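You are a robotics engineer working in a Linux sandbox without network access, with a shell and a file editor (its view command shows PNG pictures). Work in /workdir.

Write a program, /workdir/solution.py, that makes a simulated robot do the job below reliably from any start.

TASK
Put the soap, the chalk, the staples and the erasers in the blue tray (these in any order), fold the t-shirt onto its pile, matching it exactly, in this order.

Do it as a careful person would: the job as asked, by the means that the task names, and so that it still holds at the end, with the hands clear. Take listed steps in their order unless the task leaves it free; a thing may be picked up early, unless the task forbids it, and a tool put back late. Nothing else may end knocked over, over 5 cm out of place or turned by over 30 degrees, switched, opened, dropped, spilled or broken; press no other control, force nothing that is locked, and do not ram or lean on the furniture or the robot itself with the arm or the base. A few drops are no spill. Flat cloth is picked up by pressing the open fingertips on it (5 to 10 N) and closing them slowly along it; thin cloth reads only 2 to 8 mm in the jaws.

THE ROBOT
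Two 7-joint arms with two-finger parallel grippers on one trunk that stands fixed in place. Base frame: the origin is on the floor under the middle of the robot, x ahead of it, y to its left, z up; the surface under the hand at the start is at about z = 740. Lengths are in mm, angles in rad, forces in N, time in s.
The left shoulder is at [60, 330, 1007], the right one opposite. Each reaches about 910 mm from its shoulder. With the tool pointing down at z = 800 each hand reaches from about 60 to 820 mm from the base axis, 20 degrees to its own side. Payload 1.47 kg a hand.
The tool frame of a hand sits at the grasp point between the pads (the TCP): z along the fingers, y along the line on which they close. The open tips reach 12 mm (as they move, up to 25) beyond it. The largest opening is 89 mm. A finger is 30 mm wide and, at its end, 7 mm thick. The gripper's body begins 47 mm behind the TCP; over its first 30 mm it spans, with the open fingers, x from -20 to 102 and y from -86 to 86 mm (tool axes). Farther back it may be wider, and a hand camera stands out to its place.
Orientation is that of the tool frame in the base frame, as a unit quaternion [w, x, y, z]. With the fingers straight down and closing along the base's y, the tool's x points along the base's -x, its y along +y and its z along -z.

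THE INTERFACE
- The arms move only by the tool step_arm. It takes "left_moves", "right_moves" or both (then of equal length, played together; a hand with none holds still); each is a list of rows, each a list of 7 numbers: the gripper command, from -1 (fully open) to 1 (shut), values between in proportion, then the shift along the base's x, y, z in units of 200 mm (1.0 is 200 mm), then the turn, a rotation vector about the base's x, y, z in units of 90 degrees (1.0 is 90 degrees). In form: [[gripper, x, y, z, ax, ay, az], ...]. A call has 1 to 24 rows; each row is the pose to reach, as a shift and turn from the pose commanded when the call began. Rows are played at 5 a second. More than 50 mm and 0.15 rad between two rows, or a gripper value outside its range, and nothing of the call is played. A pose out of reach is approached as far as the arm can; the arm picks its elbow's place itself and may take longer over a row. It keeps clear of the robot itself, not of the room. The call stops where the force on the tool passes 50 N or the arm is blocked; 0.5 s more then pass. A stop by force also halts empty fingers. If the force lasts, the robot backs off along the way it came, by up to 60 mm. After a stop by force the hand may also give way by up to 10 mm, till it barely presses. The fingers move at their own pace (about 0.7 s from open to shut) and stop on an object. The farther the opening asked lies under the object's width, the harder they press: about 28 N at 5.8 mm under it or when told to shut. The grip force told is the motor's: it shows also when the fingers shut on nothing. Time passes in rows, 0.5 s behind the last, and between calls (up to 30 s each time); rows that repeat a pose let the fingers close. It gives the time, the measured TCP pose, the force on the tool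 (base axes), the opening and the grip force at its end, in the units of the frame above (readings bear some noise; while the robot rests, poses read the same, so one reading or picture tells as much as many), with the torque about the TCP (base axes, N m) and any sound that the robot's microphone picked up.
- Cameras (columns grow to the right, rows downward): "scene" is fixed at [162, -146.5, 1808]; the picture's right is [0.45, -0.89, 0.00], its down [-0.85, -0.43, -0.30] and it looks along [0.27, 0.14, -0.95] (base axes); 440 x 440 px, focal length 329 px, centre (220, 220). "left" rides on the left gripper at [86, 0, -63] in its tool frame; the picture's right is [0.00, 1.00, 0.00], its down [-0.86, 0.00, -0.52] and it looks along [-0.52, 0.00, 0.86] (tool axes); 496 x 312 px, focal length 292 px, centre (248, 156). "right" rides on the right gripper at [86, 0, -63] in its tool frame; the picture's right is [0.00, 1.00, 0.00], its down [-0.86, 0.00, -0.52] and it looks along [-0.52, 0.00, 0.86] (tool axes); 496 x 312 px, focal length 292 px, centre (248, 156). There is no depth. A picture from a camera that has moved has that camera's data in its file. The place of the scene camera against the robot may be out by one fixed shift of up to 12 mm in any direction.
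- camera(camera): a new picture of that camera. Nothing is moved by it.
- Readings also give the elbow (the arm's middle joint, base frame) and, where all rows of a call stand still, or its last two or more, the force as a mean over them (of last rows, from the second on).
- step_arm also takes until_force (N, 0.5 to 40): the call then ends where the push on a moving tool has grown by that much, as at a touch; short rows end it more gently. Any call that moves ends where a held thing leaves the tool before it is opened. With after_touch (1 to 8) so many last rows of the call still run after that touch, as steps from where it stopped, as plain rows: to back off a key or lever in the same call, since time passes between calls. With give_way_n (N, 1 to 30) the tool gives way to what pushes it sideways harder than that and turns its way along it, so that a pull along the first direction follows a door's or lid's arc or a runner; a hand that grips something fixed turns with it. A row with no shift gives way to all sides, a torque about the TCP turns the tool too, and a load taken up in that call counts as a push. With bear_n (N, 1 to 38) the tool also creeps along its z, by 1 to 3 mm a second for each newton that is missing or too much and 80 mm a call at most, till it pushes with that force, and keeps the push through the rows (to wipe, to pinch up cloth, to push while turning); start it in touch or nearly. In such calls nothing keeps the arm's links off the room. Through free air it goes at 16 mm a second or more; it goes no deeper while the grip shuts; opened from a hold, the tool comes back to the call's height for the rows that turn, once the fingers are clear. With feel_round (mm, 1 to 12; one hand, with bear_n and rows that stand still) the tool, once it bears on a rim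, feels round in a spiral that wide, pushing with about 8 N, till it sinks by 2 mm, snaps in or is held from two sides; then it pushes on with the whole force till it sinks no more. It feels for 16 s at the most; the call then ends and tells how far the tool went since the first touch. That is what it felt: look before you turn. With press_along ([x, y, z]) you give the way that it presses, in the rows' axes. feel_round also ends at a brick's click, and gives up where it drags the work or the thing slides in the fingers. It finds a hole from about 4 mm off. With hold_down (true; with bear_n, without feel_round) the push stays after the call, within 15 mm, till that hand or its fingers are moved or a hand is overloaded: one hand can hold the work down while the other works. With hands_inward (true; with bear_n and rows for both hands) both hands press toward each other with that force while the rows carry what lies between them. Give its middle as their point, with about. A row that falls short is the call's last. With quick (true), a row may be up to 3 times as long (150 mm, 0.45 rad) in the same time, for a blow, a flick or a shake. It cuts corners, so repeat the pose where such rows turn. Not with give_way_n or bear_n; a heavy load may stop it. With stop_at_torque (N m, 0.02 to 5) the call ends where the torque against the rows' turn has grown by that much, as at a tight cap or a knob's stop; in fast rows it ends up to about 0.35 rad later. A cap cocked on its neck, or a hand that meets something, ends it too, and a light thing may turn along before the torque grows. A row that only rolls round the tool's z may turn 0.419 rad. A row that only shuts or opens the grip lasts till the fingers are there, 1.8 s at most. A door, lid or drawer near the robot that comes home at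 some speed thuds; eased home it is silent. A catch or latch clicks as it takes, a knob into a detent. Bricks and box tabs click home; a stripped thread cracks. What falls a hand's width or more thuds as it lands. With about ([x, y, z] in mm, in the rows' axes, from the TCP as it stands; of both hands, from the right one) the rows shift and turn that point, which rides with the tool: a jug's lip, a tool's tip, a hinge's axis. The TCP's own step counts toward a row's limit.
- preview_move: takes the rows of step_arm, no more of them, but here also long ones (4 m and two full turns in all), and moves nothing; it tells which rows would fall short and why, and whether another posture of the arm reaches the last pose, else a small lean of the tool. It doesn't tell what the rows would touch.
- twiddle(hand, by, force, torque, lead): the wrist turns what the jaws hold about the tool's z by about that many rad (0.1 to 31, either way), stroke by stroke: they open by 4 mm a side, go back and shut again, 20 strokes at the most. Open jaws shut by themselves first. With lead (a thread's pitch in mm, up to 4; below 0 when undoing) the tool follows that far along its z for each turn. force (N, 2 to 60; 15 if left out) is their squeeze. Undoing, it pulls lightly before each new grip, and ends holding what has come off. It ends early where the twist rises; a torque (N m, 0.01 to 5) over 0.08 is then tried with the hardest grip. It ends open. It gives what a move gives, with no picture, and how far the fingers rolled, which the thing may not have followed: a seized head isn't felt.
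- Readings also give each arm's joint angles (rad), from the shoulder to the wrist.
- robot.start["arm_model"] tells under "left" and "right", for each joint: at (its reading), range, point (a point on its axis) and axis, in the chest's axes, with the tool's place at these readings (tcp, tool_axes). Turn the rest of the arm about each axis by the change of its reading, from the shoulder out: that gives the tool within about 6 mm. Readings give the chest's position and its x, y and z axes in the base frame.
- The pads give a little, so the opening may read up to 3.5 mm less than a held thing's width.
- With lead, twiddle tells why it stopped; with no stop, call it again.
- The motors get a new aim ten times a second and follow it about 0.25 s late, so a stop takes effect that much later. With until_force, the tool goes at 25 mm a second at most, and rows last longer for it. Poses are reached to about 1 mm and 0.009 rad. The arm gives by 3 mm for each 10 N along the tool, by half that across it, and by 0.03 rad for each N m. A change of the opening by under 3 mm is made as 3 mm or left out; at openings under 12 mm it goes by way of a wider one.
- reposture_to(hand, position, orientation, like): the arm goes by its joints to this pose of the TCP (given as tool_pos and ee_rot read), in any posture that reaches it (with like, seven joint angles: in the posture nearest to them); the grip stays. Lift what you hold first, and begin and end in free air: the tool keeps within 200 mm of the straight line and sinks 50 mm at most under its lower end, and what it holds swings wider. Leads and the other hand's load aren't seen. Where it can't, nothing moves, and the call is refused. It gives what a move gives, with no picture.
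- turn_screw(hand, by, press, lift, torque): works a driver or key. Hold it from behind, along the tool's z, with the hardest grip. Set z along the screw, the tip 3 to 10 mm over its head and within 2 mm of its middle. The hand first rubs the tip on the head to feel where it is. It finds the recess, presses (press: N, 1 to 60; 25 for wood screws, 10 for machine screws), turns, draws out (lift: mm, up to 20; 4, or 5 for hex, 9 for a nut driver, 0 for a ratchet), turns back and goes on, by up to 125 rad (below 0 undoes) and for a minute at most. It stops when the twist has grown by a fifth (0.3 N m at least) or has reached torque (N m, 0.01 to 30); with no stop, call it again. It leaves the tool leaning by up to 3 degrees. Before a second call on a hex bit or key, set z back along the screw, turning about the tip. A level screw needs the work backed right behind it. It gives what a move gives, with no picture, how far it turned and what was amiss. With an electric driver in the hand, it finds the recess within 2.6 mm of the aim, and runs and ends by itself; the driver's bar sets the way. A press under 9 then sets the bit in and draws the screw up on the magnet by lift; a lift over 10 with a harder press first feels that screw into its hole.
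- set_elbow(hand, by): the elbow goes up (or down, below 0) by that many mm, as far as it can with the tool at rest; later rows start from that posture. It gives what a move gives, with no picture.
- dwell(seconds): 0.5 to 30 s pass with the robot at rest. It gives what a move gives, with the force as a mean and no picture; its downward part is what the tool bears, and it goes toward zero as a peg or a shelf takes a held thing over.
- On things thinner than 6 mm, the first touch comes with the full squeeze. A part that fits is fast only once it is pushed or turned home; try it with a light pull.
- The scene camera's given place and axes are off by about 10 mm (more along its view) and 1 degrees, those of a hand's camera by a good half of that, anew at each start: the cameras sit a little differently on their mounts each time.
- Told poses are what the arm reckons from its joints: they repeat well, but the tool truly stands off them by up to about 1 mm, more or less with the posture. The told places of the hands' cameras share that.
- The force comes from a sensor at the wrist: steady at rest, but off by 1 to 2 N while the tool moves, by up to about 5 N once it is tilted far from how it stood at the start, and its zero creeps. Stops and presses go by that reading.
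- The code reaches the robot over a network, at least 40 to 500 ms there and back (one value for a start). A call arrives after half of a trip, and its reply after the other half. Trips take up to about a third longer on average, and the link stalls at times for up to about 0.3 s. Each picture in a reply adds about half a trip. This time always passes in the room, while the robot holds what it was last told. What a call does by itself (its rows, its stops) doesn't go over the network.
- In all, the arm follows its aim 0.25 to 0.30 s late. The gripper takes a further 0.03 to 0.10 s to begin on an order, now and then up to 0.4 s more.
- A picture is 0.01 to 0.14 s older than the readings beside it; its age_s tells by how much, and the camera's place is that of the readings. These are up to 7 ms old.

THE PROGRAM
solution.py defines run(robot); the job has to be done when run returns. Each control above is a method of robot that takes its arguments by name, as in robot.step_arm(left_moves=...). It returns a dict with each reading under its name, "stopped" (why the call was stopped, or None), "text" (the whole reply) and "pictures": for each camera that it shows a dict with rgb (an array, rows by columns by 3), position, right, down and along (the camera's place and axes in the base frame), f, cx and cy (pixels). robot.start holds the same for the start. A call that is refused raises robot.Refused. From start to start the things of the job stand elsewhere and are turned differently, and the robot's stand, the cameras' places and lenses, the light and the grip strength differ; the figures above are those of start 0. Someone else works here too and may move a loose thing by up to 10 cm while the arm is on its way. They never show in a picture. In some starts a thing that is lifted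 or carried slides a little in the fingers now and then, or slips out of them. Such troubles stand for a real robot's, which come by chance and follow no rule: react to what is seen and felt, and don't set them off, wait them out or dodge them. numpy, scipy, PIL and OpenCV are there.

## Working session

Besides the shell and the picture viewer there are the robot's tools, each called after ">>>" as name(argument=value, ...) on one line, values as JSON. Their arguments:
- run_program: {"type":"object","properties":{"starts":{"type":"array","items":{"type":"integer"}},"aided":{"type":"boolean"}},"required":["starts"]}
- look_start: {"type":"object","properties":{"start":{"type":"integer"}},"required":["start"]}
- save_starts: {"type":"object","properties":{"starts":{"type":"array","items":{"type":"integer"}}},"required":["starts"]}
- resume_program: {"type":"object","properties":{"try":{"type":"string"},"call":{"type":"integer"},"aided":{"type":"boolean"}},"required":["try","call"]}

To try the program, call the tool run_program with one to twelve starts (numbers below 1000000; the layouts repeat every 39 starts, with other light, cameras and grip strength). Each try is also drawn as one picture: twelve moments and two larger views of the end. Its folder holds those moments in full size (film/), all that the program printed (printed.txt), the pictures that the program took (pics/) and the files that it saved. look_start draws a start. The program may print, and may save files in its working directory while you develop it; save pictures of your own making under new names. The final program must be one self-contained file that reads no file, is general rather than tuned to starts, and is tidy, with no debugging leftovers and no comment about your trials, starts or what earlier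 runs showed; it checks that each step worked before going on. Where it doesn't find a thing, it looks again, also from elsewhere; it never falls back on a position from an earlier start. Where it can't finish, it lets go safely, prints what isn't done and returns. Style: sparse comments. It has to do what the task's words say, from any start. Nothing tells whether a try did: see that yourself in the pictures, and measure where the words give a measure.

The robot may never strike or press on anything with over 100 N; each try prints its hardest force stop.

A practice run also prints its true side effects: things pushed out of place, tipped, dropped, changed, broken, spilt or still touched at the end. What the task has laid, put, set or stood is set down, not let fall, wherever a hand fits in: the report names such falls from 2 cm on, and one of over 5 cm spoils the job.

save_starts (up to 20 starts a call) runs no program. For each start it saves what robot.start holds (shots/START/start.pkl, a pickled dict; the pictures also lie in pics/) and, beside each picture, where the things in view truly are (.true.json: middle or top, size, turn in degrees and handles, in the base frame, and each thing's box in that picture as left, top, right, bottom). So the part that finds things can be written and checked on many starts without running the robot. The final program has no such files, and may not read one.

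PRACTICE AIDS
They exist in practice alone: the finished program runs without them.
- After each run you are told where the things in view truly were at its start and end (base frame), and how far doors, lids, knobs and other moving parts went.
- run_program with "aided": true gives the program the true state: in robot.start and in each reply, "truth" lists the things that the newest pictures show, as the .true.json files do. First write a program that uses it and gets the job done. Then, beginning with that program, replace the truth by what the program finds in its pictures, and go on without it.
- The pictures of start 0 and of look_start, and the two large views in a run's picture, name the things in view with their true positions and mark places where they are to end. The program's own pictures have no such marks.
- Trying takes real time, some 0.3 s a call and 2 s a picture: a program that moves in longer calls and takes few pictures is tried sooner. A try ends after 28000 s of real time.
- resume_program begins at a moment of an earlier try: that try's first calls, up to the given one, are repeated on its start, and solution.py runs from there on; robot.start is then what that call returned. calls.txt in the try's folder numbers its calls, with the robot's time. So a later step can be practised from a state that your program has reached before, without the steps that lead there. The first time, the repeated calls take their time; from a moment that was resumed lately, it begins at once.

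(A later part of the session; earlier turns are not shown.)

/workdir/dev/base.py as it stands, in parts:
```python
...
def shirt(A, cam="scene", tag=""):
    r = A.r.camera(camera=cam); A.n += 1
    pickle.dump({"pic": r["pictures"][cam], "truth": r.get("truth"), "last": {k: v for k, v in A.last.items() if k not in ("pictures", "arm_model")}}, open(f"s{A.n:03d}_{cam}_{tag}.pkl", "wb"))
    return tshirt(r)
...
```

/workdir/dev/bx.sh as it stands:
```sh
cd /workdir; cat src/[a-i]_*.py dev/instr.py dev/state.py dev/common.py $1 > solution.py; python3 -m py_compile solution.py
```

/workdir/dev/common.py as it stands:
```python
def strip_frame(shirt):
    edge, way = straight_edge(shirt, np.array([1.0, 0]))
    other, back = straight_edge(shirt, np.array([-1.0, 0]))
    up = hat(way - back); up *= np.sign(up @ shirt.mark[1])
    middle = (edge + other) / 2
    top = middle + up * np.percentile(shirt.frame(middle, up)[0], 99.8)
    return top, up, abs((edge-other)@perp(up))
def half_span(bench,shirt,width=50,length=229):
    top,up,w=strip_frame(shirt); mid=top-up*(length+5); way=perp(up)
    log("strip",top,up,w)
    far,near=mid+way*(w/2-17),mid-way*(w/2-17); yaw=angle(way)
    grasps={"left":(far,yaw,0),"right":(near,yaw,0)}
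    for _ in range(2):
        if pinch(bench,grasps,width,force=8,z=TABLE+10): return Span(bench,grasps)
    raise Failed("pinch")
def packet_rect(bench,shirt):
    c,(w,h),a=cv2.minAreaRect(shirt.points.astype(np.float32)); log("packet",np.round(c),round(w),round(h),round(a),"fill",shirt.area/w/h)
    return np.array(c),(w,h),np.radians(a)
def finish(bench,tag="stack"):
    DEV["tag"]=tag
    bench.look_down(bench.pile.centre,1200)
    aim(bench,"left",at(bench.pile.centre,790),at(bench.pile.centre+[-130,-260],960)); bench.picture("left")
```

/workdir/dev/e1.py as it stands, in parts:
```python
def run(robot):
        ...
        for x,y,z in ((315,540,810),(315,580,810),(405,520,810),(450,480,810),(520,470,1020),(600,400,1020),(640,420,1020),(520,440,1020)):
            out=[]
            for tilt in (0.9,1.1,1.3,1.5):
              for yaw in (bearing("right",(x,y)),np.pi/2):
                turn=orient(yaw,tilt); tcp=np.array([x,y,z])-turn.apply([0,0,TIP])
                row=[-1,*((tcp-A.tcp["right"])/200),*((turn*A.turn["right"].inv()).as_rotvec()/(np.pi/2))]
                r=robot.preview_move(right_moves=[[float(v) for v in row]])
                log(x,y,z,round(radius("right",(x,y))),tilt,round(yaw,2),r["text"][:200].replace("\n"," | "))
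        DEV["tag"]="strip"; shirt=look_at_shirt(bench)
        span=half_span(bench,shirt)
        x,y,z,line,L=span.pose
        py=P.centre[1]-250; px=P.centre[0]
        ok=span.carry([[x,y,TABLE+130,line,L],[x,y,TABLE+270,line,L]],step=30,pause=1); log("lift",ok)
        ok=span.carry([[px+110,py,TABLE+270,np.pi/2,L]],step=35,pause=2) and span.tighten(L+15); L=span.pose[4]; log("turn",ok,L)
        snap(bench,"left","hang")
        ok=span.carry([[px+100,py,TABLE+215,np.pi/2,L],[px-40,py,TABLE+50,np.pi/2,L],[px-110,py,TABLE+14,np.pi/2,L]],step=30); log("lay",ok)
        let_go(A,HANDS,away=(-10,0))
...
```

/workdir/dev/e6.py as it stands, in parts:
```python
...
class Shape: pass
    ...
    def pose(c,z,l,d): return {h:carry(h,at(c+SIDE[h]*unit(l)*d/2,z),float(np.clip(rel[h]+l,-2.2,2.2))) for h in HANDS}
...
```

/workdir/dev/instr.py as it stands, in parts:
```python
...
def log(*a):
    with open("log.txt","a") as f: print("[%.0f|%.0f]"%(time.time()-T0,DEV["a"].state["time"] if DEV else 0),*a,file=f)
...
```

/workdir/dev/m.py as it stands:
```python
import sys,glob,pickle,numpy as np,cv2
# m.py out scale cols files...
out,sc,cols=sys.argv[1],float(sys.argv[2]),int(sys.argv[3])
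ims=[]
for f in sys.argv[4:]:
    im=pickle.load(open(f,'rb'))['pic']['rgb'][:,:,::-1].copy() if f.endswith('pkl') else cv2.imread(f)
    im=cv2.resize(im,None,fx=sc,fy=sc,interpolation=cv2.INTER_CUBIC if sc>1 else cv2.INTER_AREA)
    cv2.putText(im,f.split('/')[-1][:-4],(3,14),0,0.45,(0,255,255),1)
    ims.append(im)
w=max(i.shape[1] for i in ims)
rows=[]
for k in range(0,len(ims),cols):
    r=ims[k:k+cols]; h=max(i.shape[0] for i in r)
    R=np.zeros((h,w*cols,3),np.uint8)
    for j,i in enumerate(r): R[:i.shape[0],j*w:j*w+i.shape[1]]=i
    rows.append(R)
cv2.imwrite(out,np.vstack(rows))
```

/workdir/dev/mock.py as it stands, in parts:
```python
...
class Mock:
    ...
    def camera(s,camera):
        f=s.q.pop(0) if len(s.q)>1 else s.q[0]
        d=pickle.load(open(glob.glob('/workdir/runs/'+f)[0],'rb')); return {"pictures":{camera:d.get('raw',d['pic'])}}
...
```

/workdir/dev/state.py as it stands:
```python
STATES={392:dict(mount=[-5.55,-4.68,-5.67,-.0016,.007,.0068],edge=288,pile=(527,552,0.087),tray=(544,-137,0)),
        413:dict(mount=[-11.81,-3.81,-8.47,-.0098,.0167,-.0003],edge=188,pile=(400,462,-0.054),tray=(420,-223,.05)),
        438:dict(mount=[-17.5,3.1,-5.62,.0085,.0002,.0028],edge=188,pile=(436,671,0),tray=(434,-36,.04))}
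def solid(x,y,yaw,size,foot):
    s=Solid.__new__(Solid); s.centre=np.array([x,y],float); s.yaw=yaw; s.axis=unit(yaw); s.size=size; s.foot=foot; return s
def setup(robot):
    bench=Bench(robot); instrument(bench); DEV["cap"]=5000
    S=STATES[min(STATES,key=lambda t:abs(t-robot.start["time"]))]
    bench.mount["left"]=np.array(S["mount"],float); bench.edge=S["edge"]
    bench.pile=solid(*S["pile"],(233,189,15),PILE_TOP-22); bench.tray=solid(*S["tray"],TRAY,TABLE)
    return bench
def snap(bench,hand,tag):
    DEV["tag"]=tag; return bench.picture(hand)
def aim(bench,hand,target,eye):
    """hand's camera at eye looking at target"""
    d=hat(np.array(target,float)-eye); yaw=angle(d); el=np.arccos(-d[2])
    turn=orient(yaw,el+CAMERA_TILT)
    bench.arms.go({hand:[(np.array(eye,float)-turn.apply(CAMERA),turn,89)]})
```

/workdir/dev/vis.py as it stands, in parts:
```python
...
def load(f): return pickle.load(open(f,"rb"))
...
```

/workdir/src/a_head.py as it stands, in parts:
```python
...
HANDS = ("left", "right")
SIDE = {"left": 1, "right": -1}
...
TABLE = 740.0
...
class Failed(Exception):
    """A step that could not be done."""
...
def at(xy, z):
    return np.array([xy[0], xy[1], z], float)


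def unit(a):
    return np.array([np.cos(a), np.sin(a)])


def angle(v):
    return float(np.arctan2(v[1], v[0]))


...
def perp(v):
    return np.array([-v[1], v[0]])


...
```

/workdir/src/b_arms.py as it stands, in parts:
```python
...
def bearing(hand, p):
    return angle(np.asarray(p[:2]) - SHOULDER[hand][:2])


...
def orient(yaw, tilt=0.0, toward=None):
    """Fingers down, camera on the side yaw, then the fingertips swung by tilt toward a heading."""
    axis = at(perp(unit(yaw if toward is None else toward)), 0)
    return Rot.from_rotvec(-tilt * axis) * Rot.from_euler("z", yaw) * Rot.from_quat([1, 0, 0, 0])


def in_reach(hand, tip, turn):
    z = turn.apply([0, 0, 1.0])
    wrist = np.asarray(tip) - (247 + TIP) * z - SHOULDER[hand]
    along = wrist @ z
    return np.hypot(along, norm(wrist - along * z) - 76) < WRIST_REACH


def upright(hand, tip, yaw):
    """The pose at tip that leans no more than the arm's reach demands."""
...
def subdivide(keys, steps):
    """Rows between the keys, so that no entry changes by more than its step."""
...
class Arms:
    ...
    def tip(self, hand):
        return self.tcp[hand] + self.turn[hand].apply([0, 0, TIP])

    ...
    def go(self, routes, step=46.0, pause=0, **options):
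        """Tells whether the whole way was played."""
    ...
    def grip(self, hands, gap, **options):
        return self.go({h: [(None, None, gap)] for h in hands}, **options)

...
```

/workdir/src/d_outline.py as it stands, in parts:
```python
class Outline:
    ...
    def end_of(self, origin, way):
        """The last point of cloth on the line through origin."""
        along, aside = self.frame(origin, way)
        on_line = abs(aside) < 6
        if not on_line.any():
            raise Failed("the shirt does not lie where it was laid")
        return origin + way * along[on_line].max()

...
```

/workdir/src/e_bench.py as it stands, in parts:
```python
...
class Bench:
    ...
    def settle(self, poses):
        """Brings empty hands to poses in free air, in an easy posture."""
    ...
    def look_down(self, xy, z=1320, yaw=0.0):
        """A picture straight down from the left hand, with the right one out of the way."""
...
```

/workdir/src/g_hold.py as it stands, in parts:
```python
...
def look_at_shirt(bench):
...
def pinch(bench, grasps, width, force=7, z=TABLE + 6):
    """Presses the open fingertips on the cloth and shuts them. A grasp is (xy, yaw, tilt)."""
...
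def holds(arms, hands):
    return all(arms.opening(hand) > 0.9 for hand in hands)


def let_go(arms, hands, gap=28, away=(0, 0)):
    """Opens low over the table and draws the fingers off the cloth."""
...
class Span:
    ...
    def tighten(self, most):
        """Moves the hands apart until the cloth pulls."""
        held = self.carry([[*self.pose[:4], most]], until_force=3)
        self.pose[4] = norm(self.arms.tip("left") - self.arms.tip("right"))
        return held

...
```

```bash
cd /workdir; cut -c1-330 runs/011_start23/log.txt; ls runs/011_start23
```

```text
[1459|392] 315 540 810 907 0.9 1.29 right hand would fall short: row 1 (row 1: the arm is stretched; short by 7.0 mm and 0.017 rad; no clear posture reaches the last pose from here)
[1460|392] 315 540 810 907 0.9 1.57 right hand would fall short: row 1 (row 1: the arm is stretched; short by 13.0 mm and 0.017 rad; no clear posture reaches the last pose from here)
[1462|392] 315 540 810 907 1.1 1.29 every row is in reach
[1462|392] 315 540 810 907 1.1 1.57 every row is in reach
[1464|392] 315 540 810 907 1.3 1.29 right hand would fall short: row 1 (row 1: the arm is stretched; short by 8.0 mm and 0.017 rad; no clear posture reaches the last pose from here)
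[1464|392] 315 540 810 907 1.3 1.57 every row is in reach
[1466|392] 315 540 810 907 1.5 1.29 right hand would fall short: row 1 (row 1: the arm is stretched; short by 23.0 mm and 0.052 rad; another posture of the arm reaches the last pose)
[1466|392] 315 540 810 907 1.5 1.57 every row is in reach
[1468|392] 315 580 810 945 0.9 1.3 right hand would fall short: row 1 (row 1: the arm is stretched; short by 50.0 mm and 0.07 rad; no clear posture reaches the last pose from here)
[1469|392] 315 580 810 945 0.9 1.57 right hand would fall short: row 1 (row 1: the arm is stretched; short by 56.0 mm and 0.105 rad; no clear posture reaches the last pose from here)
[1471|392] 315 580 810 945 1.1 1.3 right hand would fall short: row 1 (row 1: the arm is stretched; short by 38.0 mm and 0.052 rad; no clear posture reaches the last pose from here)
[1473|392] 315 580 810 945 1.1 1.57 right hand would fall short: row 1 (row 1: the arm is stretched; short by 41.0 mm and 0.07 rad; no clear posture reaches the last pose from here)
[1474|392] 315 580 810 945 1.3 1.3 right hand would fall short: row 1 (row 1: the arm is stretched; short by 44.0 mm and 0.07 rad; no clear posture reaches the last pose from here)
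[1476|392] 315 580 810 945 1.3 1.57 right hand would fall short: row 1 (row 1: the arm is stretched; short by 38.0 mm and 0.07 rad; no clear posture reaches the last pose from here)
[1477|392] 315 580 810 945 1.5 1.3 right hand would fall short: row 1 (row 1: the arm is stretched; short by 60.0 mm and 0.105 rad; no clear posture reaches the last pose from here)
[1479|392] 315 580 810 945 1.5 1.57 right hand would fall short: row 1 (row 1: the arm is stretched; short by 41.0 mm and 0.087 rad; no clear posture reaches the last pose from here)
[1481|392] 405 520 810 917 0.9 1.19 right hand would fall short: row 1 (row 1: the arm is stretched; short by 20.0 mm and 0.035 rad; no clear posture reaches the last pose from here)
[1482|392] 405 520 810 917 0.9 1.57 right hand would fall short: row 1 (row 1: the arm is stretched; short by 30.0 mm and 0.052 rad; no clear posture reaches the last pose from here)
[1484|392] 405 520 810 917 1.1 1.19 right hand would fall short: row 1 (row 1: the arm is stretched; short by 12.0 mm and 0.017 rad; no clear posture reaches the last pose from here)
[1486|392] 405 520 810 917 1.1 1.57 right hand would fall short: row 1 (row 1: the arm is stretched; short by 17.0 mm and 0.035 rad; no clear posture reaches the last pose from here)
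[1487|392] 405 520 810 917 1.3 1.19 right hand would fall short: row 1 (row 1: the arm is stretched; short by 17.0 mm and 0.035 rad; no clear posture reaches the last pose from here)
[1489|392] 405 520 810 917 1.3 1.57 right hand would fall short: row 1 (row 1: the arm is stretched; short by 11.0 mm and 0.017 rad; no clear posture reaches the last pose from here)
[1490|392] 405 520 810 917 1.5 1.19 right hand would fall short: row 1 (row 1: the arm is stretched; short by 36.0 mm and 0.07 rad; no clear posture reaches the last pose from here)
[1492|392] 405 520 810 917 1.5 1.57 right hand would fall short: row 1 (row 1: the arm is stretched; short by 15.0 mm and 0.035 rad; no clear posture reaches the last pose from here)
[1492|392] 450 480 810 899 0.9 1.12 every row is in reach
[1494|392] 450 480 810 899 0.9 1.57 right hand would fall short: row 1 (row 1: the arm is stretched; short by 14.0 mm and 0.017 rad; no clear posture reaches the last pose from here)
[1495|392] 450 480 810 899 1.1 1.12 every row is in reach
[1495|392] 450 480 810 899 1.1 1.57 every row is in reach
[1497|392] 450 480 810 899 1.3 1.12 every row is in reach
[1497|392] 450 480 810 899 1.3 1.57 every row is in reach
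[1498|392] 450 480 810 899 1.5 1.12 right hand would fall short: row 1 (row 1: the arm is stretched; short by 21.0 mm and 0.035 rad; another posture of the arm reaches the last pose)
[1498|392] 450 480 810 899 1.5 1.57 every row is in reach
[1500|392] 520 470 1020 923 0.9 1.05 right hand would fall short: row 1 (row 1: the arm is stretched; short by 34.0 mm and 0.052 rad; no clear posture reaches the last pose from here)
[1502|392] 520 470 1020 923 0.9 1.57 right hand would fall short: row 1 (row 1: the arm would meet the other arm; short by 203.0 mm and 0.401 rad; no clear posture reaches the last pose from here)
[1503|392] 520 470 1020 923 1.1 1.05 every row is in reach
[1505|392] 520 470 1020 923 1.1 1.57 right hand would fall short: row 1 (row 1: the arm would meet the other arm; short by 123.0 mm and 0.262 rad; no clear posture reaches the last pose from here)
[1505|392] 520 470 1020 923 1.3 1.05 every row is in reach
[1506|392] 520 470 1020 923 1.3 1.57 right hand would fall short: row 1 (row 1: the arm is stretched; short by 13.0 mm and 0.035 rad; no clear posture reaches the last pose from here)
[1508|392] 520 470 1020 923 1.5 1.05 every row is in reach
[1509|392] 520 470 1020 923 1.5 1.57 right hand would fall short: row 1 (row 1: the arm is stretched; short by 8.0 mm and 0.017 rad; no clear posture reaches the last pose from here)
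[1511|392] 600 400 1020 908 0.9 0.93 right hand would fall short: row 1 (row 1: the arm would meet the other arm; short by 161.0 mm and 0.227 rad; no clear posture reaches the last pose from here)
[1513|392] 600 400 1020 908 0.9 1.57 right hand would fall short: row 1 (row 1: the arm is stretched; short by 60.0 mm and 0.122 rad; no clear posture reaches the last pose from here)
[1513|392] 600 400 1020 908 1.1 0.93 every row is in reach
[1514|392] 600 400 1020 908 1.1 1.57 right hand would fall short: row 1 (row 1: the arm is stretched; short by 30.0 mm and 0.07 rad; no clear posture reaches the last pose from here)
[1515|392] 600 400 1020 908 1.3 0.93 every row is in reach
[1516|392] 600 400 1020 908 1.3 1.57 right hand would fall short: row 1 (row 1: the arm is stretched; short by 13.0 mm and 0.035 rad; no clear posture reaches the last pose from here)
[1518|392] 600 400 1020 908 1.5 0.93 every row is in reach
[1520|392] 600 400 1020 908 1.5 1.57 right hand would fall short: row 1 (row 1: the arm is stretched; short by 6.0 mm and 0.017 rad; no clear posture reaches the last pose from here)
[1521|392] 640 420 1020 948 0.9 0.91 right hand would fall short: row 1 (row 1: the arm would meet the other arm; short by 221.0 mm and 0.297 rad; no clear posture reaches the last pose from here)
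[1523|392] 640 420 1020 948 0.9 1.57 right hand would fall short: row 1 (row 1: the arm is stretched; short by 109.0 mm and 0.209 rad; no clear posture reaches the last pose from here)
[1525|392] 640 420 1020 948 1.1 0.91 right hand would fall short: row 1 (row 1: the arm is stretched; short by 33.0 mm and 0.052 rad; no clear posture reaches the last pose from here)
[1526|392] 640 420 1020 948 1.1 1.57 right hand would fall short: row 1 (row 1: the arm is stretched; short by 77.0 mm and 0.175 rad; no clear posture reaches the last pose from here)
[1528|392] 640 420 1020 948 1.3 0.91 right hand would fall short: row 1 (row 1: the arm is stretched; short by 23.0 mm and 0.035 rad; no clear posture reaches the last pose from here)
[1530|392] 640 420 1020 948 1.3 1.57 right hand would fall short: row 1 (row 1: the arm is stretched; short by 58.0 mm and 0.122 rad; no clear posture reaches the last pose from here)
[1532|392] 640 420 1020 948 1.5 0.91 right hand would fall short: row 1 (row 1: the arm is stretched; short by 33.0 mm and 0.07 rad; no clear posture reaches the last pose from here)
[1533|392] 640 420 1020 948 1.5 1.57 right hand would fall short: row 1 (row 1: the arm is stretched; short by 48.0 mm and 0.122 rad; no clear posture reaches the last pose from here)
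[1534|392] 520 440 1020 897 0.9 1.03 every row is in reach
[1536|392] 520 440 1020 897 0.9 1.57 right hand would fall short: row 1 (row 1: the arm would meet the other arm; short by 176.0 mm and 0.367 rad; no clear posture reaches the last pose from here)
[1536|392] 520 440 1020 897 1.1 1.03 every row is in reach
[1538|392] 520 440 1020 897 1.1 1.57 right hand would fall short: row 1 (row 1: the arm would meet the other arm; short by 76.0 mm and 0.175 rad; no clear posture reaches the last pose from here)
[1538|392] 520 440 1020 897 1.3 1.03 every row is in reach
[1539|392] 520 440 1020 897 1.3 1.57 every row is in reach
[1541|392] 520 440 1020 897 1.5 1.03 every row is in reach
[1541|392] 520 440 1020 897 1.5 1.57 every row is in reach
[1543|405] strip [578.22 -48.19] [ 0.05 -1.  ] 188.99523662872846
[1570|412]    bear l:[646, 192, 752] F[4.1, 3.1, 8.3] o0.0 r:[488, 183, 745] F[-3.9, -3.2, 8.2] o5.7
[1611|419]    bear l:[644, 190, 754] F[4.6, 3.4, 8.7] o0.0 r:[488, 181, 745] F[-5.0, -2.8, 8.3] o8.1
[1632|422] Traceback (most recent call last):
  File "solution.py", line 1142, in run
    span=half_span(bench,shirt)
  File "solution.py", line 1121, in half_span
    raise Failed("pinch")
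<run_path>.Failed: pinch

calls.txt
film
film.png
log.txt
pics
printed.txt
s001_left_strip.pkl
solution.py
```

```bash
cd /workdir; cat >> dev/common.py <<'E'
def leaned(hand,tip,yaw,lean):
    turn=orient(yaw,lean)
    axis=at(perp(unit(bearing(hand,tip))),0)
    for t in np.arange(0,1.2,0.02):
        q=Rot.from_rotvec(-t*axis)*turn
        if in_reach(hand,tip,q): break
    return np.array(tip,float),q
class LSpan(Span):
    lean={"left":0,"right":0.45}
    def carry(self, keys, **options):
        rows = subdivide([self.pose, *keys], [120, 120, 120, 0.4, 200])
        routes = {h: [leaned(h, at(row[:2] + SIDE[h] * unit(row[3]) * row[4] / 2, row[2]), self.twist[h] + row[3], self.lean[h])
                      for row in rows] for h in HANDS}
        self.pose = rows[-1]
        done = self.arms.go(routes, **options)
        return (done or "until_force" in options) and holds(self.arms, HANDS)
def half_span(bench,shirt,width=50,length=229):
    top,up,w=strip_frame(shirt); mid=top-up*(length+5); way=perp(up)
    log("strip",top,up,w)
    far,near=mid+way*(w/2-17),mid-way*(w/2-17); yaw=angle(way)
    grasps={"left":(far,yaw,0),"right":(near+6*way,yaw,0.45)}
    for _ in range(2):
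        if pinch(bench,grasps,width,force=8,z=TABLE+10): return LSpan(bench,grasps)
    raise Failed("pinch")
E
python3 - <<'E'
s=open('/workdir/dev/e1.py').read()
a=s.index("        # reach"); b=s.index('        DEV["tag"]="strip"')
open('/workdir/dev/e1.py','w').write(s[:a]+s[b:])
E
sh dev/bx.sh dev/e1.py
```

```text
(no output)
```

>>> resume_program(try="010_start23", call=178, aided=true)

```text
start 23: the program ran to its end; ended at 459 s after 30 calls; force stops 0; side effects: none; picture: runs/012_start23/film.png
truly, at the start (base frame, mm): soap middle [350.0, 363.0, 754.0], turned -104.0 degrees; soft tray top [544.0, -138.0, 744.0], turned -90.0 degrees; chalk middle [386.0, 262.0, 752.0], turned -70.0 degrees; staples middle [380.0, 154.0, 753.0], turned -118.0 degrees; erasers middle [376.0, 24.0, 755.0], turned -71.0 degrees; teal t-shirt middle [600.0, 200.0, 775.0], its own corners (two of the hem, then the upper outer ends) [[593.0, 156.0, 741.0], [573.0, 206.0, 742.0], [590.0, 316.0, 741.0], [658.0, 161.0, 741.0]], the middle of its top edge [601.0, 230.0, 796.0], 18% lying open; blue tray middle [544.0, -138.0, 755.0], turned -90.0 degrees
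truly, at the end (base frame, mm): soap middle [449.0, -135.0, 758.0], turned -91.0 degrees; soft tray top [541.0, -138.0, 744.0], turned -90.0 degrees; chalk middle [512.0, -137.0, 756.0], turned -91.0 degrees; staples middle [569.0, -137.0, 757.0], turned -90.0 degrees; erasers middle [628.0, -138.0, 759.0], turned -90.0 degrees; teal t-shirt middle [520.0, 483.0, 778.0], its own corners (two of the hem, then the upper outer ends) [[580.0, 474.0, 759.0], [553.0, 389.0, 742.0], [602.0, 392.0, 741.0], [579.0, 582.0, 801.0]], the middle of its top edge [620.0, 481.0, 751.0], 31% lying open; pile board middle [526.0, 557.0, 744.0], turned -86.0 degrees; folded teal t-shirt middle [537.0, 590.0, 758.0], turned -94.0 degrees; folded teal t-shirt middle [531.0, 612.0, 779.0], turned -96.0 degrees; blue tray middle [541.0, -138.0, 755.0], turned -90.0 degrees; soft goods tote middle [719.0, -339.0, 785.0], turned -89.0 degrees
```

```bash
cd /workdir; r=$(ls -d runs/* | tail -1); cut -c1-330 $r/log.txt; python3 dev/m.py v/a.png 1 4 $r/s*.pkl
```

```text
[4|394] strip [578.25 -46.68] [ 0.05 -1.  ] 188.9785295807848
[97|404]    bear l:[645, 191, 744] F[0.5, 0.0, 7.8] o4.5 r:[501, 185, 749] F[-1.1, 0.2, 7.5] o3.9
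[156|407] lift True
[225|412]    unti l:[635, 384, 1004] F[0.8, -0.2, 0.6] o3.9 r:[637, 218, 1004] F[-0.1, 1.1, -0.1] o3.6
[225|412] turn True 166.16889515805036
[278|416] lay True
[313|426]   truth [[406.0, 411.0, 745.0], [423.0, 193.0, 750.0], [605.0, 137.0, 751.0], [570.0, 429.0, 751.0]] 780.0 [633.0, 253.0, 742.0]
[313|426] packet [518. 284.] 243 296 3 fill 0.769418200230439
[351|432]    bear l:[499, 412, 748] F[0.3, 0.4, 7.2] o3.3
[476|454]   truth [[415.0, 457.0, 773.0], [575.0, 328.0, 746.0], [633.0, 519.0, 787.0], [508.0, 632.0, 808.0]] 830.0 [620.0, 481.0, 751.0]
[482|459]   truth [[415.0, 457.0, 773.0], [575.0, 328.0, 746.0], [633.0, 519.0, 787.0], [508.0, 632.0, 808.0]] 830.0 [620.0, 481.0, 751.0]
```

View /workdir/v/a.png

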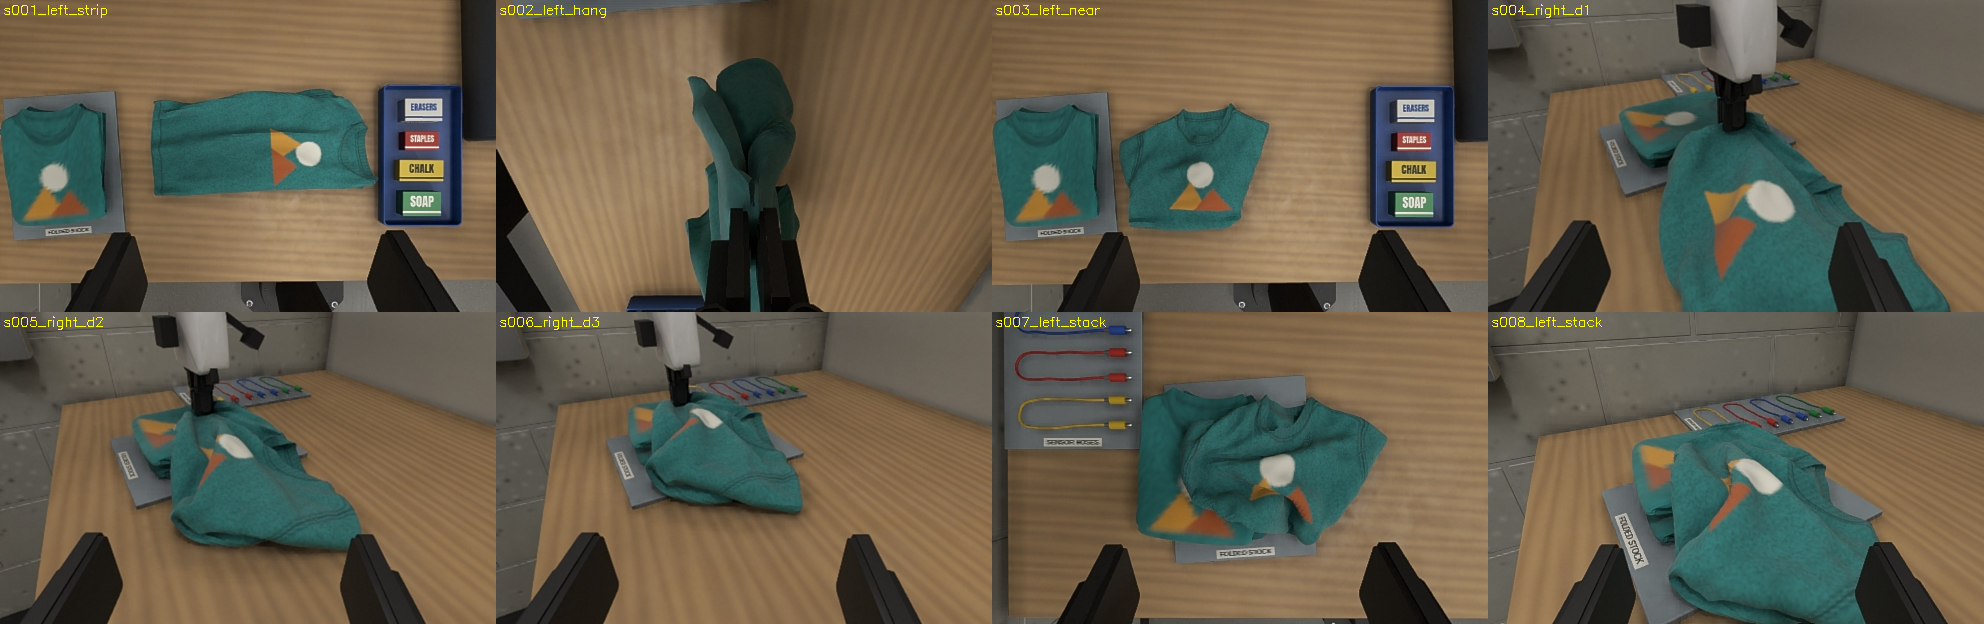

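```bash
cd /workdir; python3 - <<'E'
import pickle
for f in ["s001_left_strip","s003_left_near"]:
    d=pickle.load(open(f"runs/012_start23/{f}.pkl","rb"))
    for x in d["truth"]:
        if x["name"]=="teal t-shirt": print(x)
names={}
import glob,json
for f in glob.glob("shots/23/pics/*.true.json"):
    for x in json.load(open(f)) if isinstance(json.load(open(f)),list) else json.load(open(f))["things"]: names[x["name"]]=x
for n,x in names.items(): print(x)
E
cat > dev/e2.py <<'E'
def truth(robot,tag):
    r=robot.camera(camera="scene")
    log(tag,[(x["name"][:12],x["centre"],x.get("yaw"),x.get("tilt")) for x in r["truth"] if "fold" in x["name"] or "board" in x["name"]])
def run(robot):
    bench=setup(robot); A=bench.arms; P=bench.pile
    try:
        c=np.array([526,557.]); u=unit(0.07)
        p=c-u*(140+15+14)
        turn=orient(0.07+np.pi,0)
        turn=orient(0.07,0.0)
        bench.settle({"left":(at(p,900),orient(-1.5,0))})
        A.go({"left":[(at(p,800),orient(0.07-np.pi/2,0),0)]})
        A.go({"left":[(at(p+u*10,743),)]},until_force=5); log(A.tip("left"))
        A.go({"left":[(at(p+u*40,743),)]},until_force=12); log(A.tip("left"),A.state["left_contact_force"],A.state["stopped"])
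        A.go({"left":[(at(p,745),),(at(p,900),)]})
        r=robot.camera(camera="left"); log([(x["name"][:12],x["centre"],x.get("yaw")) for x in r["truth"]])
        truth(robot,"after")
    except Exception:
        import traceback; log(traceback.format_exc())
E
sh dev/bx.sh dev/e2.py
```

```text
{'name': 'teal t-shirt', 'centre': [561.0, 155.0, 749.0], 'corners': [[466.0, 375.0, 750.0], [485.0, -50.0, 755.0], [656.0, 6.0, 752.0], [651.0, 377.0, 748.0]], 'top_z': 772.0, 'own_corners': [[651.0, 377.0, 748.0], [537.0, 365.0, 741.0], [549.0, 40.0, 741.0], [595.0, 60.0, 747.0]], 'lies_open': 0.54, 'neck': [542.0, -42.0, 742.0]}
{'name': 'teal t-shirt', 'centre': [510.0, 282.0, 754.0], 'corners': [[406.0, 411.0, 745.0], [423.0, 193.0, 750.0], [605.0, 137.0, 751.0], [570.0, 429.0, 751.0]], 'top_z': 780.0, 'own_corners': [[540.0, 393.0, 742.0], [568.0, 233.0, 742.0], [610.0, 255.0, 741.0], [551.0, 376.0, 750.0]], 'lies_open': 0.37, 'neck': [633.0, 253.0, 742.0]}
{'name': 'soap', 'centre': [350.0, 363.0, 754.0], 'size': [72.0, 46.0, 28.0], 'yaw': -104.0, 'tilt': 0, 'foot_top_z': [740.0, 768.0], 'box': [341, 0, 416, 32]}
{'name': 'soft tray', 'top': [544.0, -138.0, 744.0], 'size': [144.0, 264.0], 'yaw': -90.0}
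{'name': 'chalk', 'centre': [386.0, 262.0, 752.0], 'size': [84.0, 40.0, 24.0], 'yaw': -70.0, 'tilt': 0, 'foot_top_z': [740.0, 764.0], 'box': [257, 6, 330, 64]}
{'name': 'staples', 'centre': [380.0, 154.0, 753.0], 'size': [64.0, 36.0, 26.0], 'yaw': -118.0, 'tilt': 0, 'foot_top_z': [740.0, 766.0], 'box': [179, 4, 238, 58]}
{'name': 'erasers', 'centre': [376.0, 24.0, 755.0], 'size': [70.0, 42.0, 30.0], 'yaw': -71.0, 'tilt': 0, 'foot_top_z': [740.0, 770.0], 'box': [67, 1, 142, 57]}
{'name': 'teal t-shirt', 'centre': [600.0, 200.0, 775.0], 'corners': [[494.0, 229.0, 742.0], [599.0, 107.0, 747.0], [704.0, 191.0, 747.0], [594.0, 320.0, 751.0]], 'top_z': 857.0, 'own_corners': [[593.0, 156.0, 741.0], [573.0, 206.0, 742.0], [590.0, 316.0, 741.0], [658.0, 161.0, 741.0]], 'lies_open': 0.18, 'neck': [601.0, 230.0, 796.0], 'box': [191, 111, 319, 238]}
{'name': 'blue tray', 'centre': [544.0, -138.0, 755.0], 'size': [150.0, 270.0, 30.0], 'yaw': -90.0, 'tilt': 0, 'foot_top_z': [740.0, 770.0], 'box': [0, 55, 101, 217]}
```

>>> resume_program(try="010_start23", call=178, aided=true)

```text
start 23: the program ran to its end; ended at 405 s after 6 calls; force stops 0; side effects: none; picture: runs/013_start23/film.png
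truly, at the start (base frame, mm): soap middle [350.0, 363.0, 754.0], turned -104.0 degrees; soft tray top [544.0, -138.0, 744.0], turned -90.0 degrees; chalk middle [386.0, 262.0, 752.0], turned -70.0 degrees; staples middle [380.0, 154.0, 753.0], turned -118.0 degrees; erasers middle [376.0, 24.0, 755.0], turned -71.0 degrees; teal t-shirt middle [600.0, 200.0, 775.0], its own corners (two of the hem, then the upper outer ends) [[593.0, 156.0, 741.0], [573.0, 206.0, 742.0], [590.0, 316.0, 741.0], [658.0, 161.0, 741.0]], the middle of its top edge [601.0, 230.0, 796.0], 18% lying open; blue tray middle [544.0, -138.0, 755.0], turned -90.0 degrees
truly, at the end (base frame, mm): soap middle [449.0, -135.0, 758.0], turned -91.0 degrees; soft tray top [541.0, -138.0, 744.0], turned -90.0 degrees; chalk middle [512.0, -137.0, 756.0], turned -91.0 degrees; staples middle [569.0, -137.0, 757.0], turned -90.0 degrees; erasers middle [628.0, -138.0, 759.0], turned -90.0 degrees; teal t-shirt middle [561.0, 155.0, 749.0], its own corners (two of the hem, then the upper outer ends) [[651.0, 377.0, 748.0], [537.0, 365.0, 741.0], [549.0, 40.0, 741.0], [595.0, 60.0, 747.0]], the middle of its top edge [542.0, -42.0, 742.0], 54% lying open; folded teal t-shirt middle [547.0, 553.0, 779.0], turned -85.0 degrees; folded teal t-shirt middle [559.0, 560.0, 758.0], turned -88.0 degrees; pile board middle [544.0, 557.0, 744.0], turned -86.0 degrees; yellow hose plug middle [594.0, 742.0, 754.0], turned -179.0 degrees; blue tray middle [541.0, -138.0, 755.0], turned -90.0 degrees; yellow hose plug middle [632.0, 742.0, 754.0], turned -178.0 degrees; soft goods tote middle [719.0, -339.0, 785.0], turned -89.0 degrees; yellow hose middle [612.0, 834.0, 751.0]
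```

```bash
cd /workdir; r=$(ls -d runs/* | tail -1); cut -c1-430 $r/log.txt
```

```text
[10|400] [367.1  545.73 743.  ]
[15|403] [397.2  549.13 744.1 ] [0.7, 0.1, 0.4] None
[19|405] Traceback (most recent call last):
  File "solution.py", line 1168, in run
    r=robot.camera(camera="left"); log([(x["name"][:12],x["centre"],x.get("yaw")) for x in r["truth"]])
                                                        ~^^^^^^^^^^
KeyError: 'centre'
```

```bash
cd /workdir; cat >> dev/common.py <<'E'
def truths(robot,tag,cam="scene"):
    r=robot.camera(camera=cam)
    log(tag,[(x["name"][:8],x["centre"],x.get("yaw")) for x in r["truth"] if "fold" in x["name"] or "pile board" in x["name"]])
def drag_board(bench,p,yaw,q,yaw2,force=15):
    A=bench.arms
    A.go({"left":[upright("left",at((A.tip("left")[:2]+p)/2,950),0),(at(p,830),orient(yaw+np.pi*0),89),(at(p,TABLE+2),)]})
    A.go({"left":[(at(p,TABLE+2),)]},bear_n=force)
    ok=A.go({"left":[(at(q,A.tip("left")[2]),orient(yaw2))]},step=16,bear_n=force); log("drag",ok,A.tip("left"),A.state["left_contact_force"])
    A.go({"left":[(A.tip("left")+[-6,0,15],),(at(A.tip("left")-[15,0,0],880),)]})
E
cat > dev/e3.py <<'E'
def run(robot):
    bench=setup(robot); A=bench.arms; P=bench.pile
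    try:
        DEV["tag"]="strip"; shirt=look_at_shirt(bench)
        top,up,w=strip_frame(shirt); way=perp(up); yaw=angle(way)
        far,near=[shirt.end_of(top-100*up+s*way*(w/2-19),up)-20*up for s in (1,-1)]; log(top,far,near)
        grasps={"left":(far,yaw,0),"right":(near+6*way,yaw,0.45)}
        if not (pinch(bench,grasps,40,force=8,z=TABLE+10) or pinch(bench,grasps,40,force=8,z=TABLE+10)): raise Failed("pinch")
        span=LSpan(bench,grasps); x,y,z,line,L=span.pose
        xc,yc=480,65; V=np.pi/2
        ok=span.carry([[x,y+25,TABLE+130,line,L],[x,y+110,TABLE+280,line,L],[x,y+230,TABLE+420,line,L]],step=40); log("lift",ok)
        ok=span.carry([[xc+100,yc,TABLE+420,V,L]],step=35,pause=3) and span.tighten(L+12); L=span.pose[4]; log("turn",ok,L)
        snap(bench,"left","hang"); 
        f=xc-110
        ok=span.carry([[xc+85,yc,TABLE+385,V,L],[xc+40,yc,TABLE+345,V,L],[f-25,yc,TABLE+190,V,L]],step=25); log("lay",ok)
        snap(bench,"left","hang2")
        ok=span.carry([[f+15,yc,TABLE+185,V,L],[f+95,yc,TABLE+150,V,L],[f+165,yc,TABLE+85,V,L],[f+197,yc,TABLE+25,V,L]],step=25); log("lay",ok)
        let_go(A,HANDS,away=(10,0))
        DEV["tag"]="near"; shirt=look_at_shirt(bench); c,size,a=packet_rect(bench,shirt)
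        u=unit(0.07); p=np.array([526,557.])-u*(140-1)
        q=np.array([480-139,305.])
        drag_board(bench,p,0.07,q,0.0); truths(robot,"board")
        bench.pile.centre=bench.pile.centre+(q-p); bench.pile.yaw-=0.07
        DEV["tag"]="near"; pic=bench.look_down((480,200),1250)
    except Exception:
        import traceback; log(traceback.format_exc())
E
sh dev/bx.sh dev/e3.py
```

```text
(no output)
```

>>> resume_program(try="010_start23", call=178, aided=true)

```text
start 23: the program ran to its end; ended at 463 s after 29 calls; force stops 0; side effects: soft tray was pushed out of place; soft board was pushed out of place; picture: runs/014_start23/film.png
truly, at the start (base frame, mm): soap middle [350.0, 363.0, 754.0], turned -104.0 degrees; soft tray top [544.0, -138.0, 744.0], turned -90.0 degrees; chalk middle [386.0, 262.0, 752.0], turned -70.0 degrees; staples middle [380.0, 154.0, 753.0], turned -118.0 degrees; erasers middle [376.0, 24.0, 755.0], turned -71.0 degrees; teal t-shirt middle [600.0, 200.0, 775.0], its own corners (two of the hem, then the upper outer ends) [[593.0, 156.0, 741.0], [573.0, 206.0, 742.0], [590.0, 316.0, 741.0], [658.0, 161.0, 741.0]], the middle of its top edge [601.0, 230.0, 796.0], 18% lying open; blue tray middle [544.0, -138.0, 755.0], turned -90.0 degrees
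truly, at the end (base frame, mm): soap middle [621.0, -91.0, 760.0], turned -17.0 degrees; soft tray top [650.0, -2.0, 746.0], turned -17.0 degrees; chalk middle [640.0, -30.0, 758.0], turned -17.0 degrees; staples middle [655.0, 24.0, 759.0], turned -17.0 degrees; erasers middle [674.0, 80.0, 761.0], turned -16.0 degrees; teal t-shirt middle [487.0, 68.0, 753.0], its own corners (two of the hem, then the upper outer ends) [[533.0, 169.0, 742.0], [584.0, 7.0, 741.0], [388.0, -76.0, 777.0], [512.0, 156.0, 764.0]], the middle of its top edge [579.0, 27.0, 764.0], 38% lying open; folded teal t-shirt middle [487.0, 342.0, 779.0], turned -77.0 degrees; soft goods tote middle [719.0, -339.0, 785.0], turned -89.0 degrees; folded teal t-shirt middle [497.0, 355.0, 758.0], turned -79.0 degrees; pile board middle [483.0, 346.0, 744.0], turned -78.0 degrees
```

```bash
cd /workdir; r=$(ls -d runs/* | tail -1); cut -c1-330 $r/log.txt; python3 dev/m.py v/a.png 1.3 3 $r/s*.pkl
```

```text
[3|394] [578.25 -46.68] [650.6   13.15] [502.22 -38.87]
[56|403]    bear l:[652, 13, 745] F[-0.6, 1.3, 8.2] o3.3 r:[510, -36, 765] F[1.6, -0.8, 9.9] o0.0
[129|415]    bear l:[651, 13, 745] F[-0.6, 1.5, 7.7] o3.9 r:[507, -40, 751] F[-2.7, 0.2, 9.3] o5.7
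[155|419] lift True
[184|424]    unti l:[579, 147, 1154] F[1.0, -0.5, 0.5] o3.6 r:[579, -17, 1154] F[-0.1, 1.3, -4.9] o5.7
[184|424] turn True 164.3304928170971
[214|428] lay True
[250|433] lay True
[281|445]   truth [[408.0, 207.0, 770.0], [379.0, -75.0, 767.0], [589.0, -33.0, 742.0], [556.0, 201.0, 745.0]] 791.0 [579.0, 27.0, 764.0]
[284|447]   truth [[408.0, 207.0, 770.0], [379.0, -75.0, 767.0], [589.0, -33.0, 742.0], [556.0, 201.0, 745.0]] 791.0 [579.0, 27.0, 764.0]
[284|447] packet [489.  63.] 314 210 83 fill 0.8272367037913345
[289|453]    bear 
[296|457]    bear 
[296|457] drag True [344.69 306.58 735.2 ] [1.7, 4.7, 14.5]
[299|459] board [('folded t', [487.0, 342.0, 779.0], -77.0), ('folded t', [497.0, 355.0, 758.0], -79.0), ('pile boa', [483.0, 346.0, 744.0], -78.0)]
[303|462]   truth [[408.0, 207.0, 770.0], [379.0, -75.0, 767.0], [589.0, -33.0, 742.0], [556.0, 201.0, 745.0]] 791.0 [579.0, 27.0, 764.0]
```

View /workdir/v/a.png

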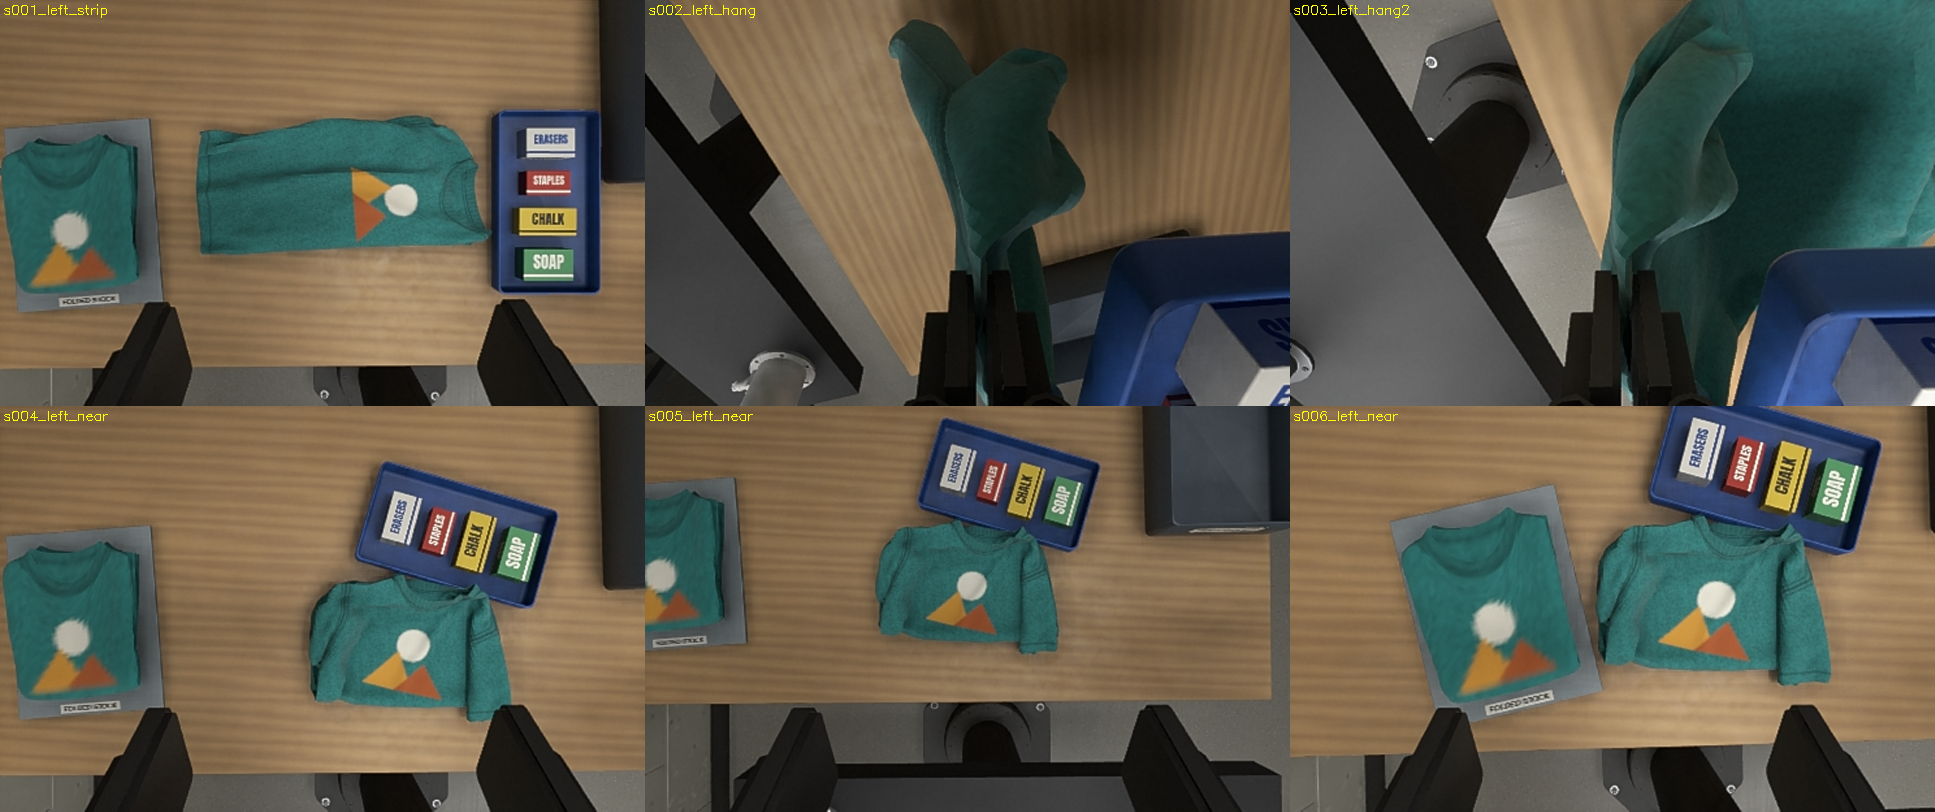

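```bash
cd /workdir; cat > dev/e4.py <<'E'
def sling(A,keys,pause=0,step=25,**o):
    """keys: x,y,z,line,L,leanL,leanR,pitch"""
    routes={h:[] for h in HANDS}
    for k in keys:
        for h,lean in zip(HANDS,k[5:7]):
            tip=at(np.array(k[:2])+SIDE[h]*unit(k[3])*k[4]/2,k[2])
            turn=Rot.from_rotvec(k[7]*at(unit(k[3]),0))*orient(k[3]-np.pi/2,lean,k[3]+(np.pi if h=="left" else 0))
            if not in_reach(h,tip,turn): log("not in reach",h,k)
            routes[h].append((tip,turn))
    return A.go(routes,step=step,pause=pause,**o)
def side_pinch(bench,c,line,L,leans,width=56):
    A=bench.arms
    bench.settle({"left":(at(c+unit(line)*200,960),orient(line-np.pi/2)),"right":(at(c-unit(line)*150,960),orient(line-np.pi/2,0.3,line))})
    A.grip(HANDS,width)
    sling(A,[[*c,TABLE+90,line,L+50,*leans,0],[*c,TABLE+14,line,L,*leans,0]],step=40)
    A.grip(HANDS,0,bear_n=8)
    return holds(A,HANDS)
def run(robot):
    bench=setup(robot); A=bench.arms; P=bench.pile; V=np.pi/2
    try:
        DEV["tag"]="strip"; shirt=look_at_shirt(bench); top,up,w=strip_frame(shirt)
        span=half_span(bench,shirt,44,228); base=span.pose[:2]; line,L=span.pose[3:]
        R=165
        def key(f,h): return [*base+f*up,TABLE+h,line,L]
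        span.carry([key(R*(1-np.cos(a)),6+R*np.sin(a)) for a in (.4,.8,1.2,1.45)],step=30); span.tighten(L+12); L=span.pose[4]
        snap(bench,"left","top"); snap(bench,"right","top")
        span.carry([key(.5*R,80),key(.15*R,35),key(0,18)],step=22); let_go(A,HANDS,away=-10*up)
        DEV["tag"]="near"; shirt=look_at_shirt(bench); c,size,a=packet_rect(bench,shirt)
        top,up,w=strip_frame(shirt); line=angle(perp(up)); c=top-115*up; L=w-16; log(c,w,line)
        if side_pinch(bench,c,line,L,(0.0,0.6)):
            sling(A,[[*c,TABLE+60,line,L-15,0,0.6,0],[*c+[-40,20],TABLE+150,line+.2,L-30,.2,.55,0]])
            sling(A,[[490,130,TABLE+150,.8,L-30,.5,.5,0],[480,150,TABLE+150,V,L-30,.5,.5,0]],pause=2)
            snap(bench,"left","sling"); snap(bench,"right","sling")
            sling(A,[[480,150,TABLE+60,V,L-20,.5,.5,0],[480,150,TABLE+18,V,L+10,.5,.5,0]],step=15)
            A.grip(HANDS,30); sling(A,[[480,150,TABLE+30,V,L+70,.5,.5,0],[480,150,TABLE+120,V,L+120,.4,.4,0]])
        DEV["tag"]="near"; shirt=look_at_shirt(bench); c,size,a=packet_rect(bench,shirt)
    except Exception:
        import traceback; log(traceback.format_exc())
E
sh dev/bx.sh dev/e4.py
```

```text
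(no output)
```

>>> resume_program(try="010_start23", call=178, aided=true)

```text
start 23: the program ran to its end; ended at 449 s after 29 calls; force stops 0; side effects: none; picture: runs/015_start23/film.png
truly, at the start (base frame, mm): soap middle [350.0, 363.0, 754.0], turned -104.0 degrees; soft tray top [544.0, -138.0, 744.0], turned -90.0 degrees; chalk middle [386.0, 262.0, 752.0], turned -70.0 degrees; staples middle [380.0, 154.0, 753.0], turned -118.0 degrees; erasers middle [376.0, 24.0, 755.0], turned -71.0 degrees; teal t-shirt middle [600.0, 200.0, 775.0], its own corners (two of the hem, then the upper outer ends) [[593.0, 156.0, 741.0], [573.0, 206.0, 742.0], [590.0, 316.0, 741.0], [658.0, 161.0, 741.0]], the middle of its top edge [601.0, 230.0, 796.0], 18% lying open; blue tray middle [544.0, -138.0, 755.0], turned -90.0 degrees
truly, at the end (base frame, mm): soap middle [449.0, -135.0, 758.0], turned -91.0 degrees; soft tray top [541.0, -138.0, 744.0], turned -90.0 degrees; chalk middle [512.0, -137.0, 756.0], turned -91.0 degrees; staples middle [569.0, -137.0, 757.0], turned -90.0 degrees; erasers middle [628.0, -138.0, 759.0], turned -90.0 degrees; teal t-shirt middle [480.0, 158.0, 759.0], its own corners (two of the hem, then the upper outer ends) [[504.0, 249.0, 741.0], [485.0, 114.0, 742.0], [517.0, 73.0, 742.0], [503.0, 262.0, 748.0]], the middle of its top edge [559.0, 147.0, 745.0], 28% lying open; blue tray middle [541.0, -138.0, 755.0], turned -90.0 degrees; soft goods tote middle [719.0, -339.0, 785.0], turned -89.0 degrees
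```

```bash
cd /workdir; r=$(ls -d runs/* | tail -1); cut -c1-330 $r/log.txt; python3 dev/m.py v/a.png 1 4 $r/s*.pkl
```

```text
[3|394] strip [578.25 -46.68] [ 0.05 -1.  ] 188.9785295807848
[94|404]    bear l:[645, 190, 743] F[-1.0, 0.5, 8.1] o4.5 r:[501, 184, 749] F[-1.7, -0.7, 7.5] o3.9
[152|408]    unti l:[655, 46, 904] F[1.0, 0.3, 0.8] o1.5 r:[496, 34, 904] F[0.0, 0.7, 0.0] o3.6
[252|419]   truth [[463.0, 178.0, 755.0], [486.0, -42.0, 745.0], [680.0, 35.0, 751.0], [632.0, 191.0, 750.0]] 794.0 [529.0, -25.0, 742.0]
[252|419] packet [561.  90.] 236 231 11 fill 0.815252407257599
[252|419] [562.89  94.46] 213.0107867082816 0.17951659067313466
[258|422]   STOP None ['left hand out of reach, approached as far as the arm can: row 12 (row 12: the arm is stretched; short by 17.0 mm and 0.07 rad)'] [('l', [726.0, 137.0, 991.0], [0.192, 1.058, 0.489, 0.321, -0.41, 1.721, -0.869]), ('r', [414.0, 36.0, 964.0], [-0.703, -0.585, 1.379, 2.103, 0.553, 0.951, 1.691])]
[325|433]    bear l:[660, 111, 750] F[-1.7, 0.5, 7.9] o3.3 r:[474, 79, 745] F[-1.2, -0.6, 6.8] o2.4
[407|448]   truth [[420.0, 278.0, 760.0], [485.0, 18.0, 750.0], [552.0, 41.0, 748.0], [509.0, 318.0, 750.0]] 795.0 [559.0, 147.0, 745.0]
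[407|448] packet [473. 165.] 192 308 8 fill 0.6999065497816591
```

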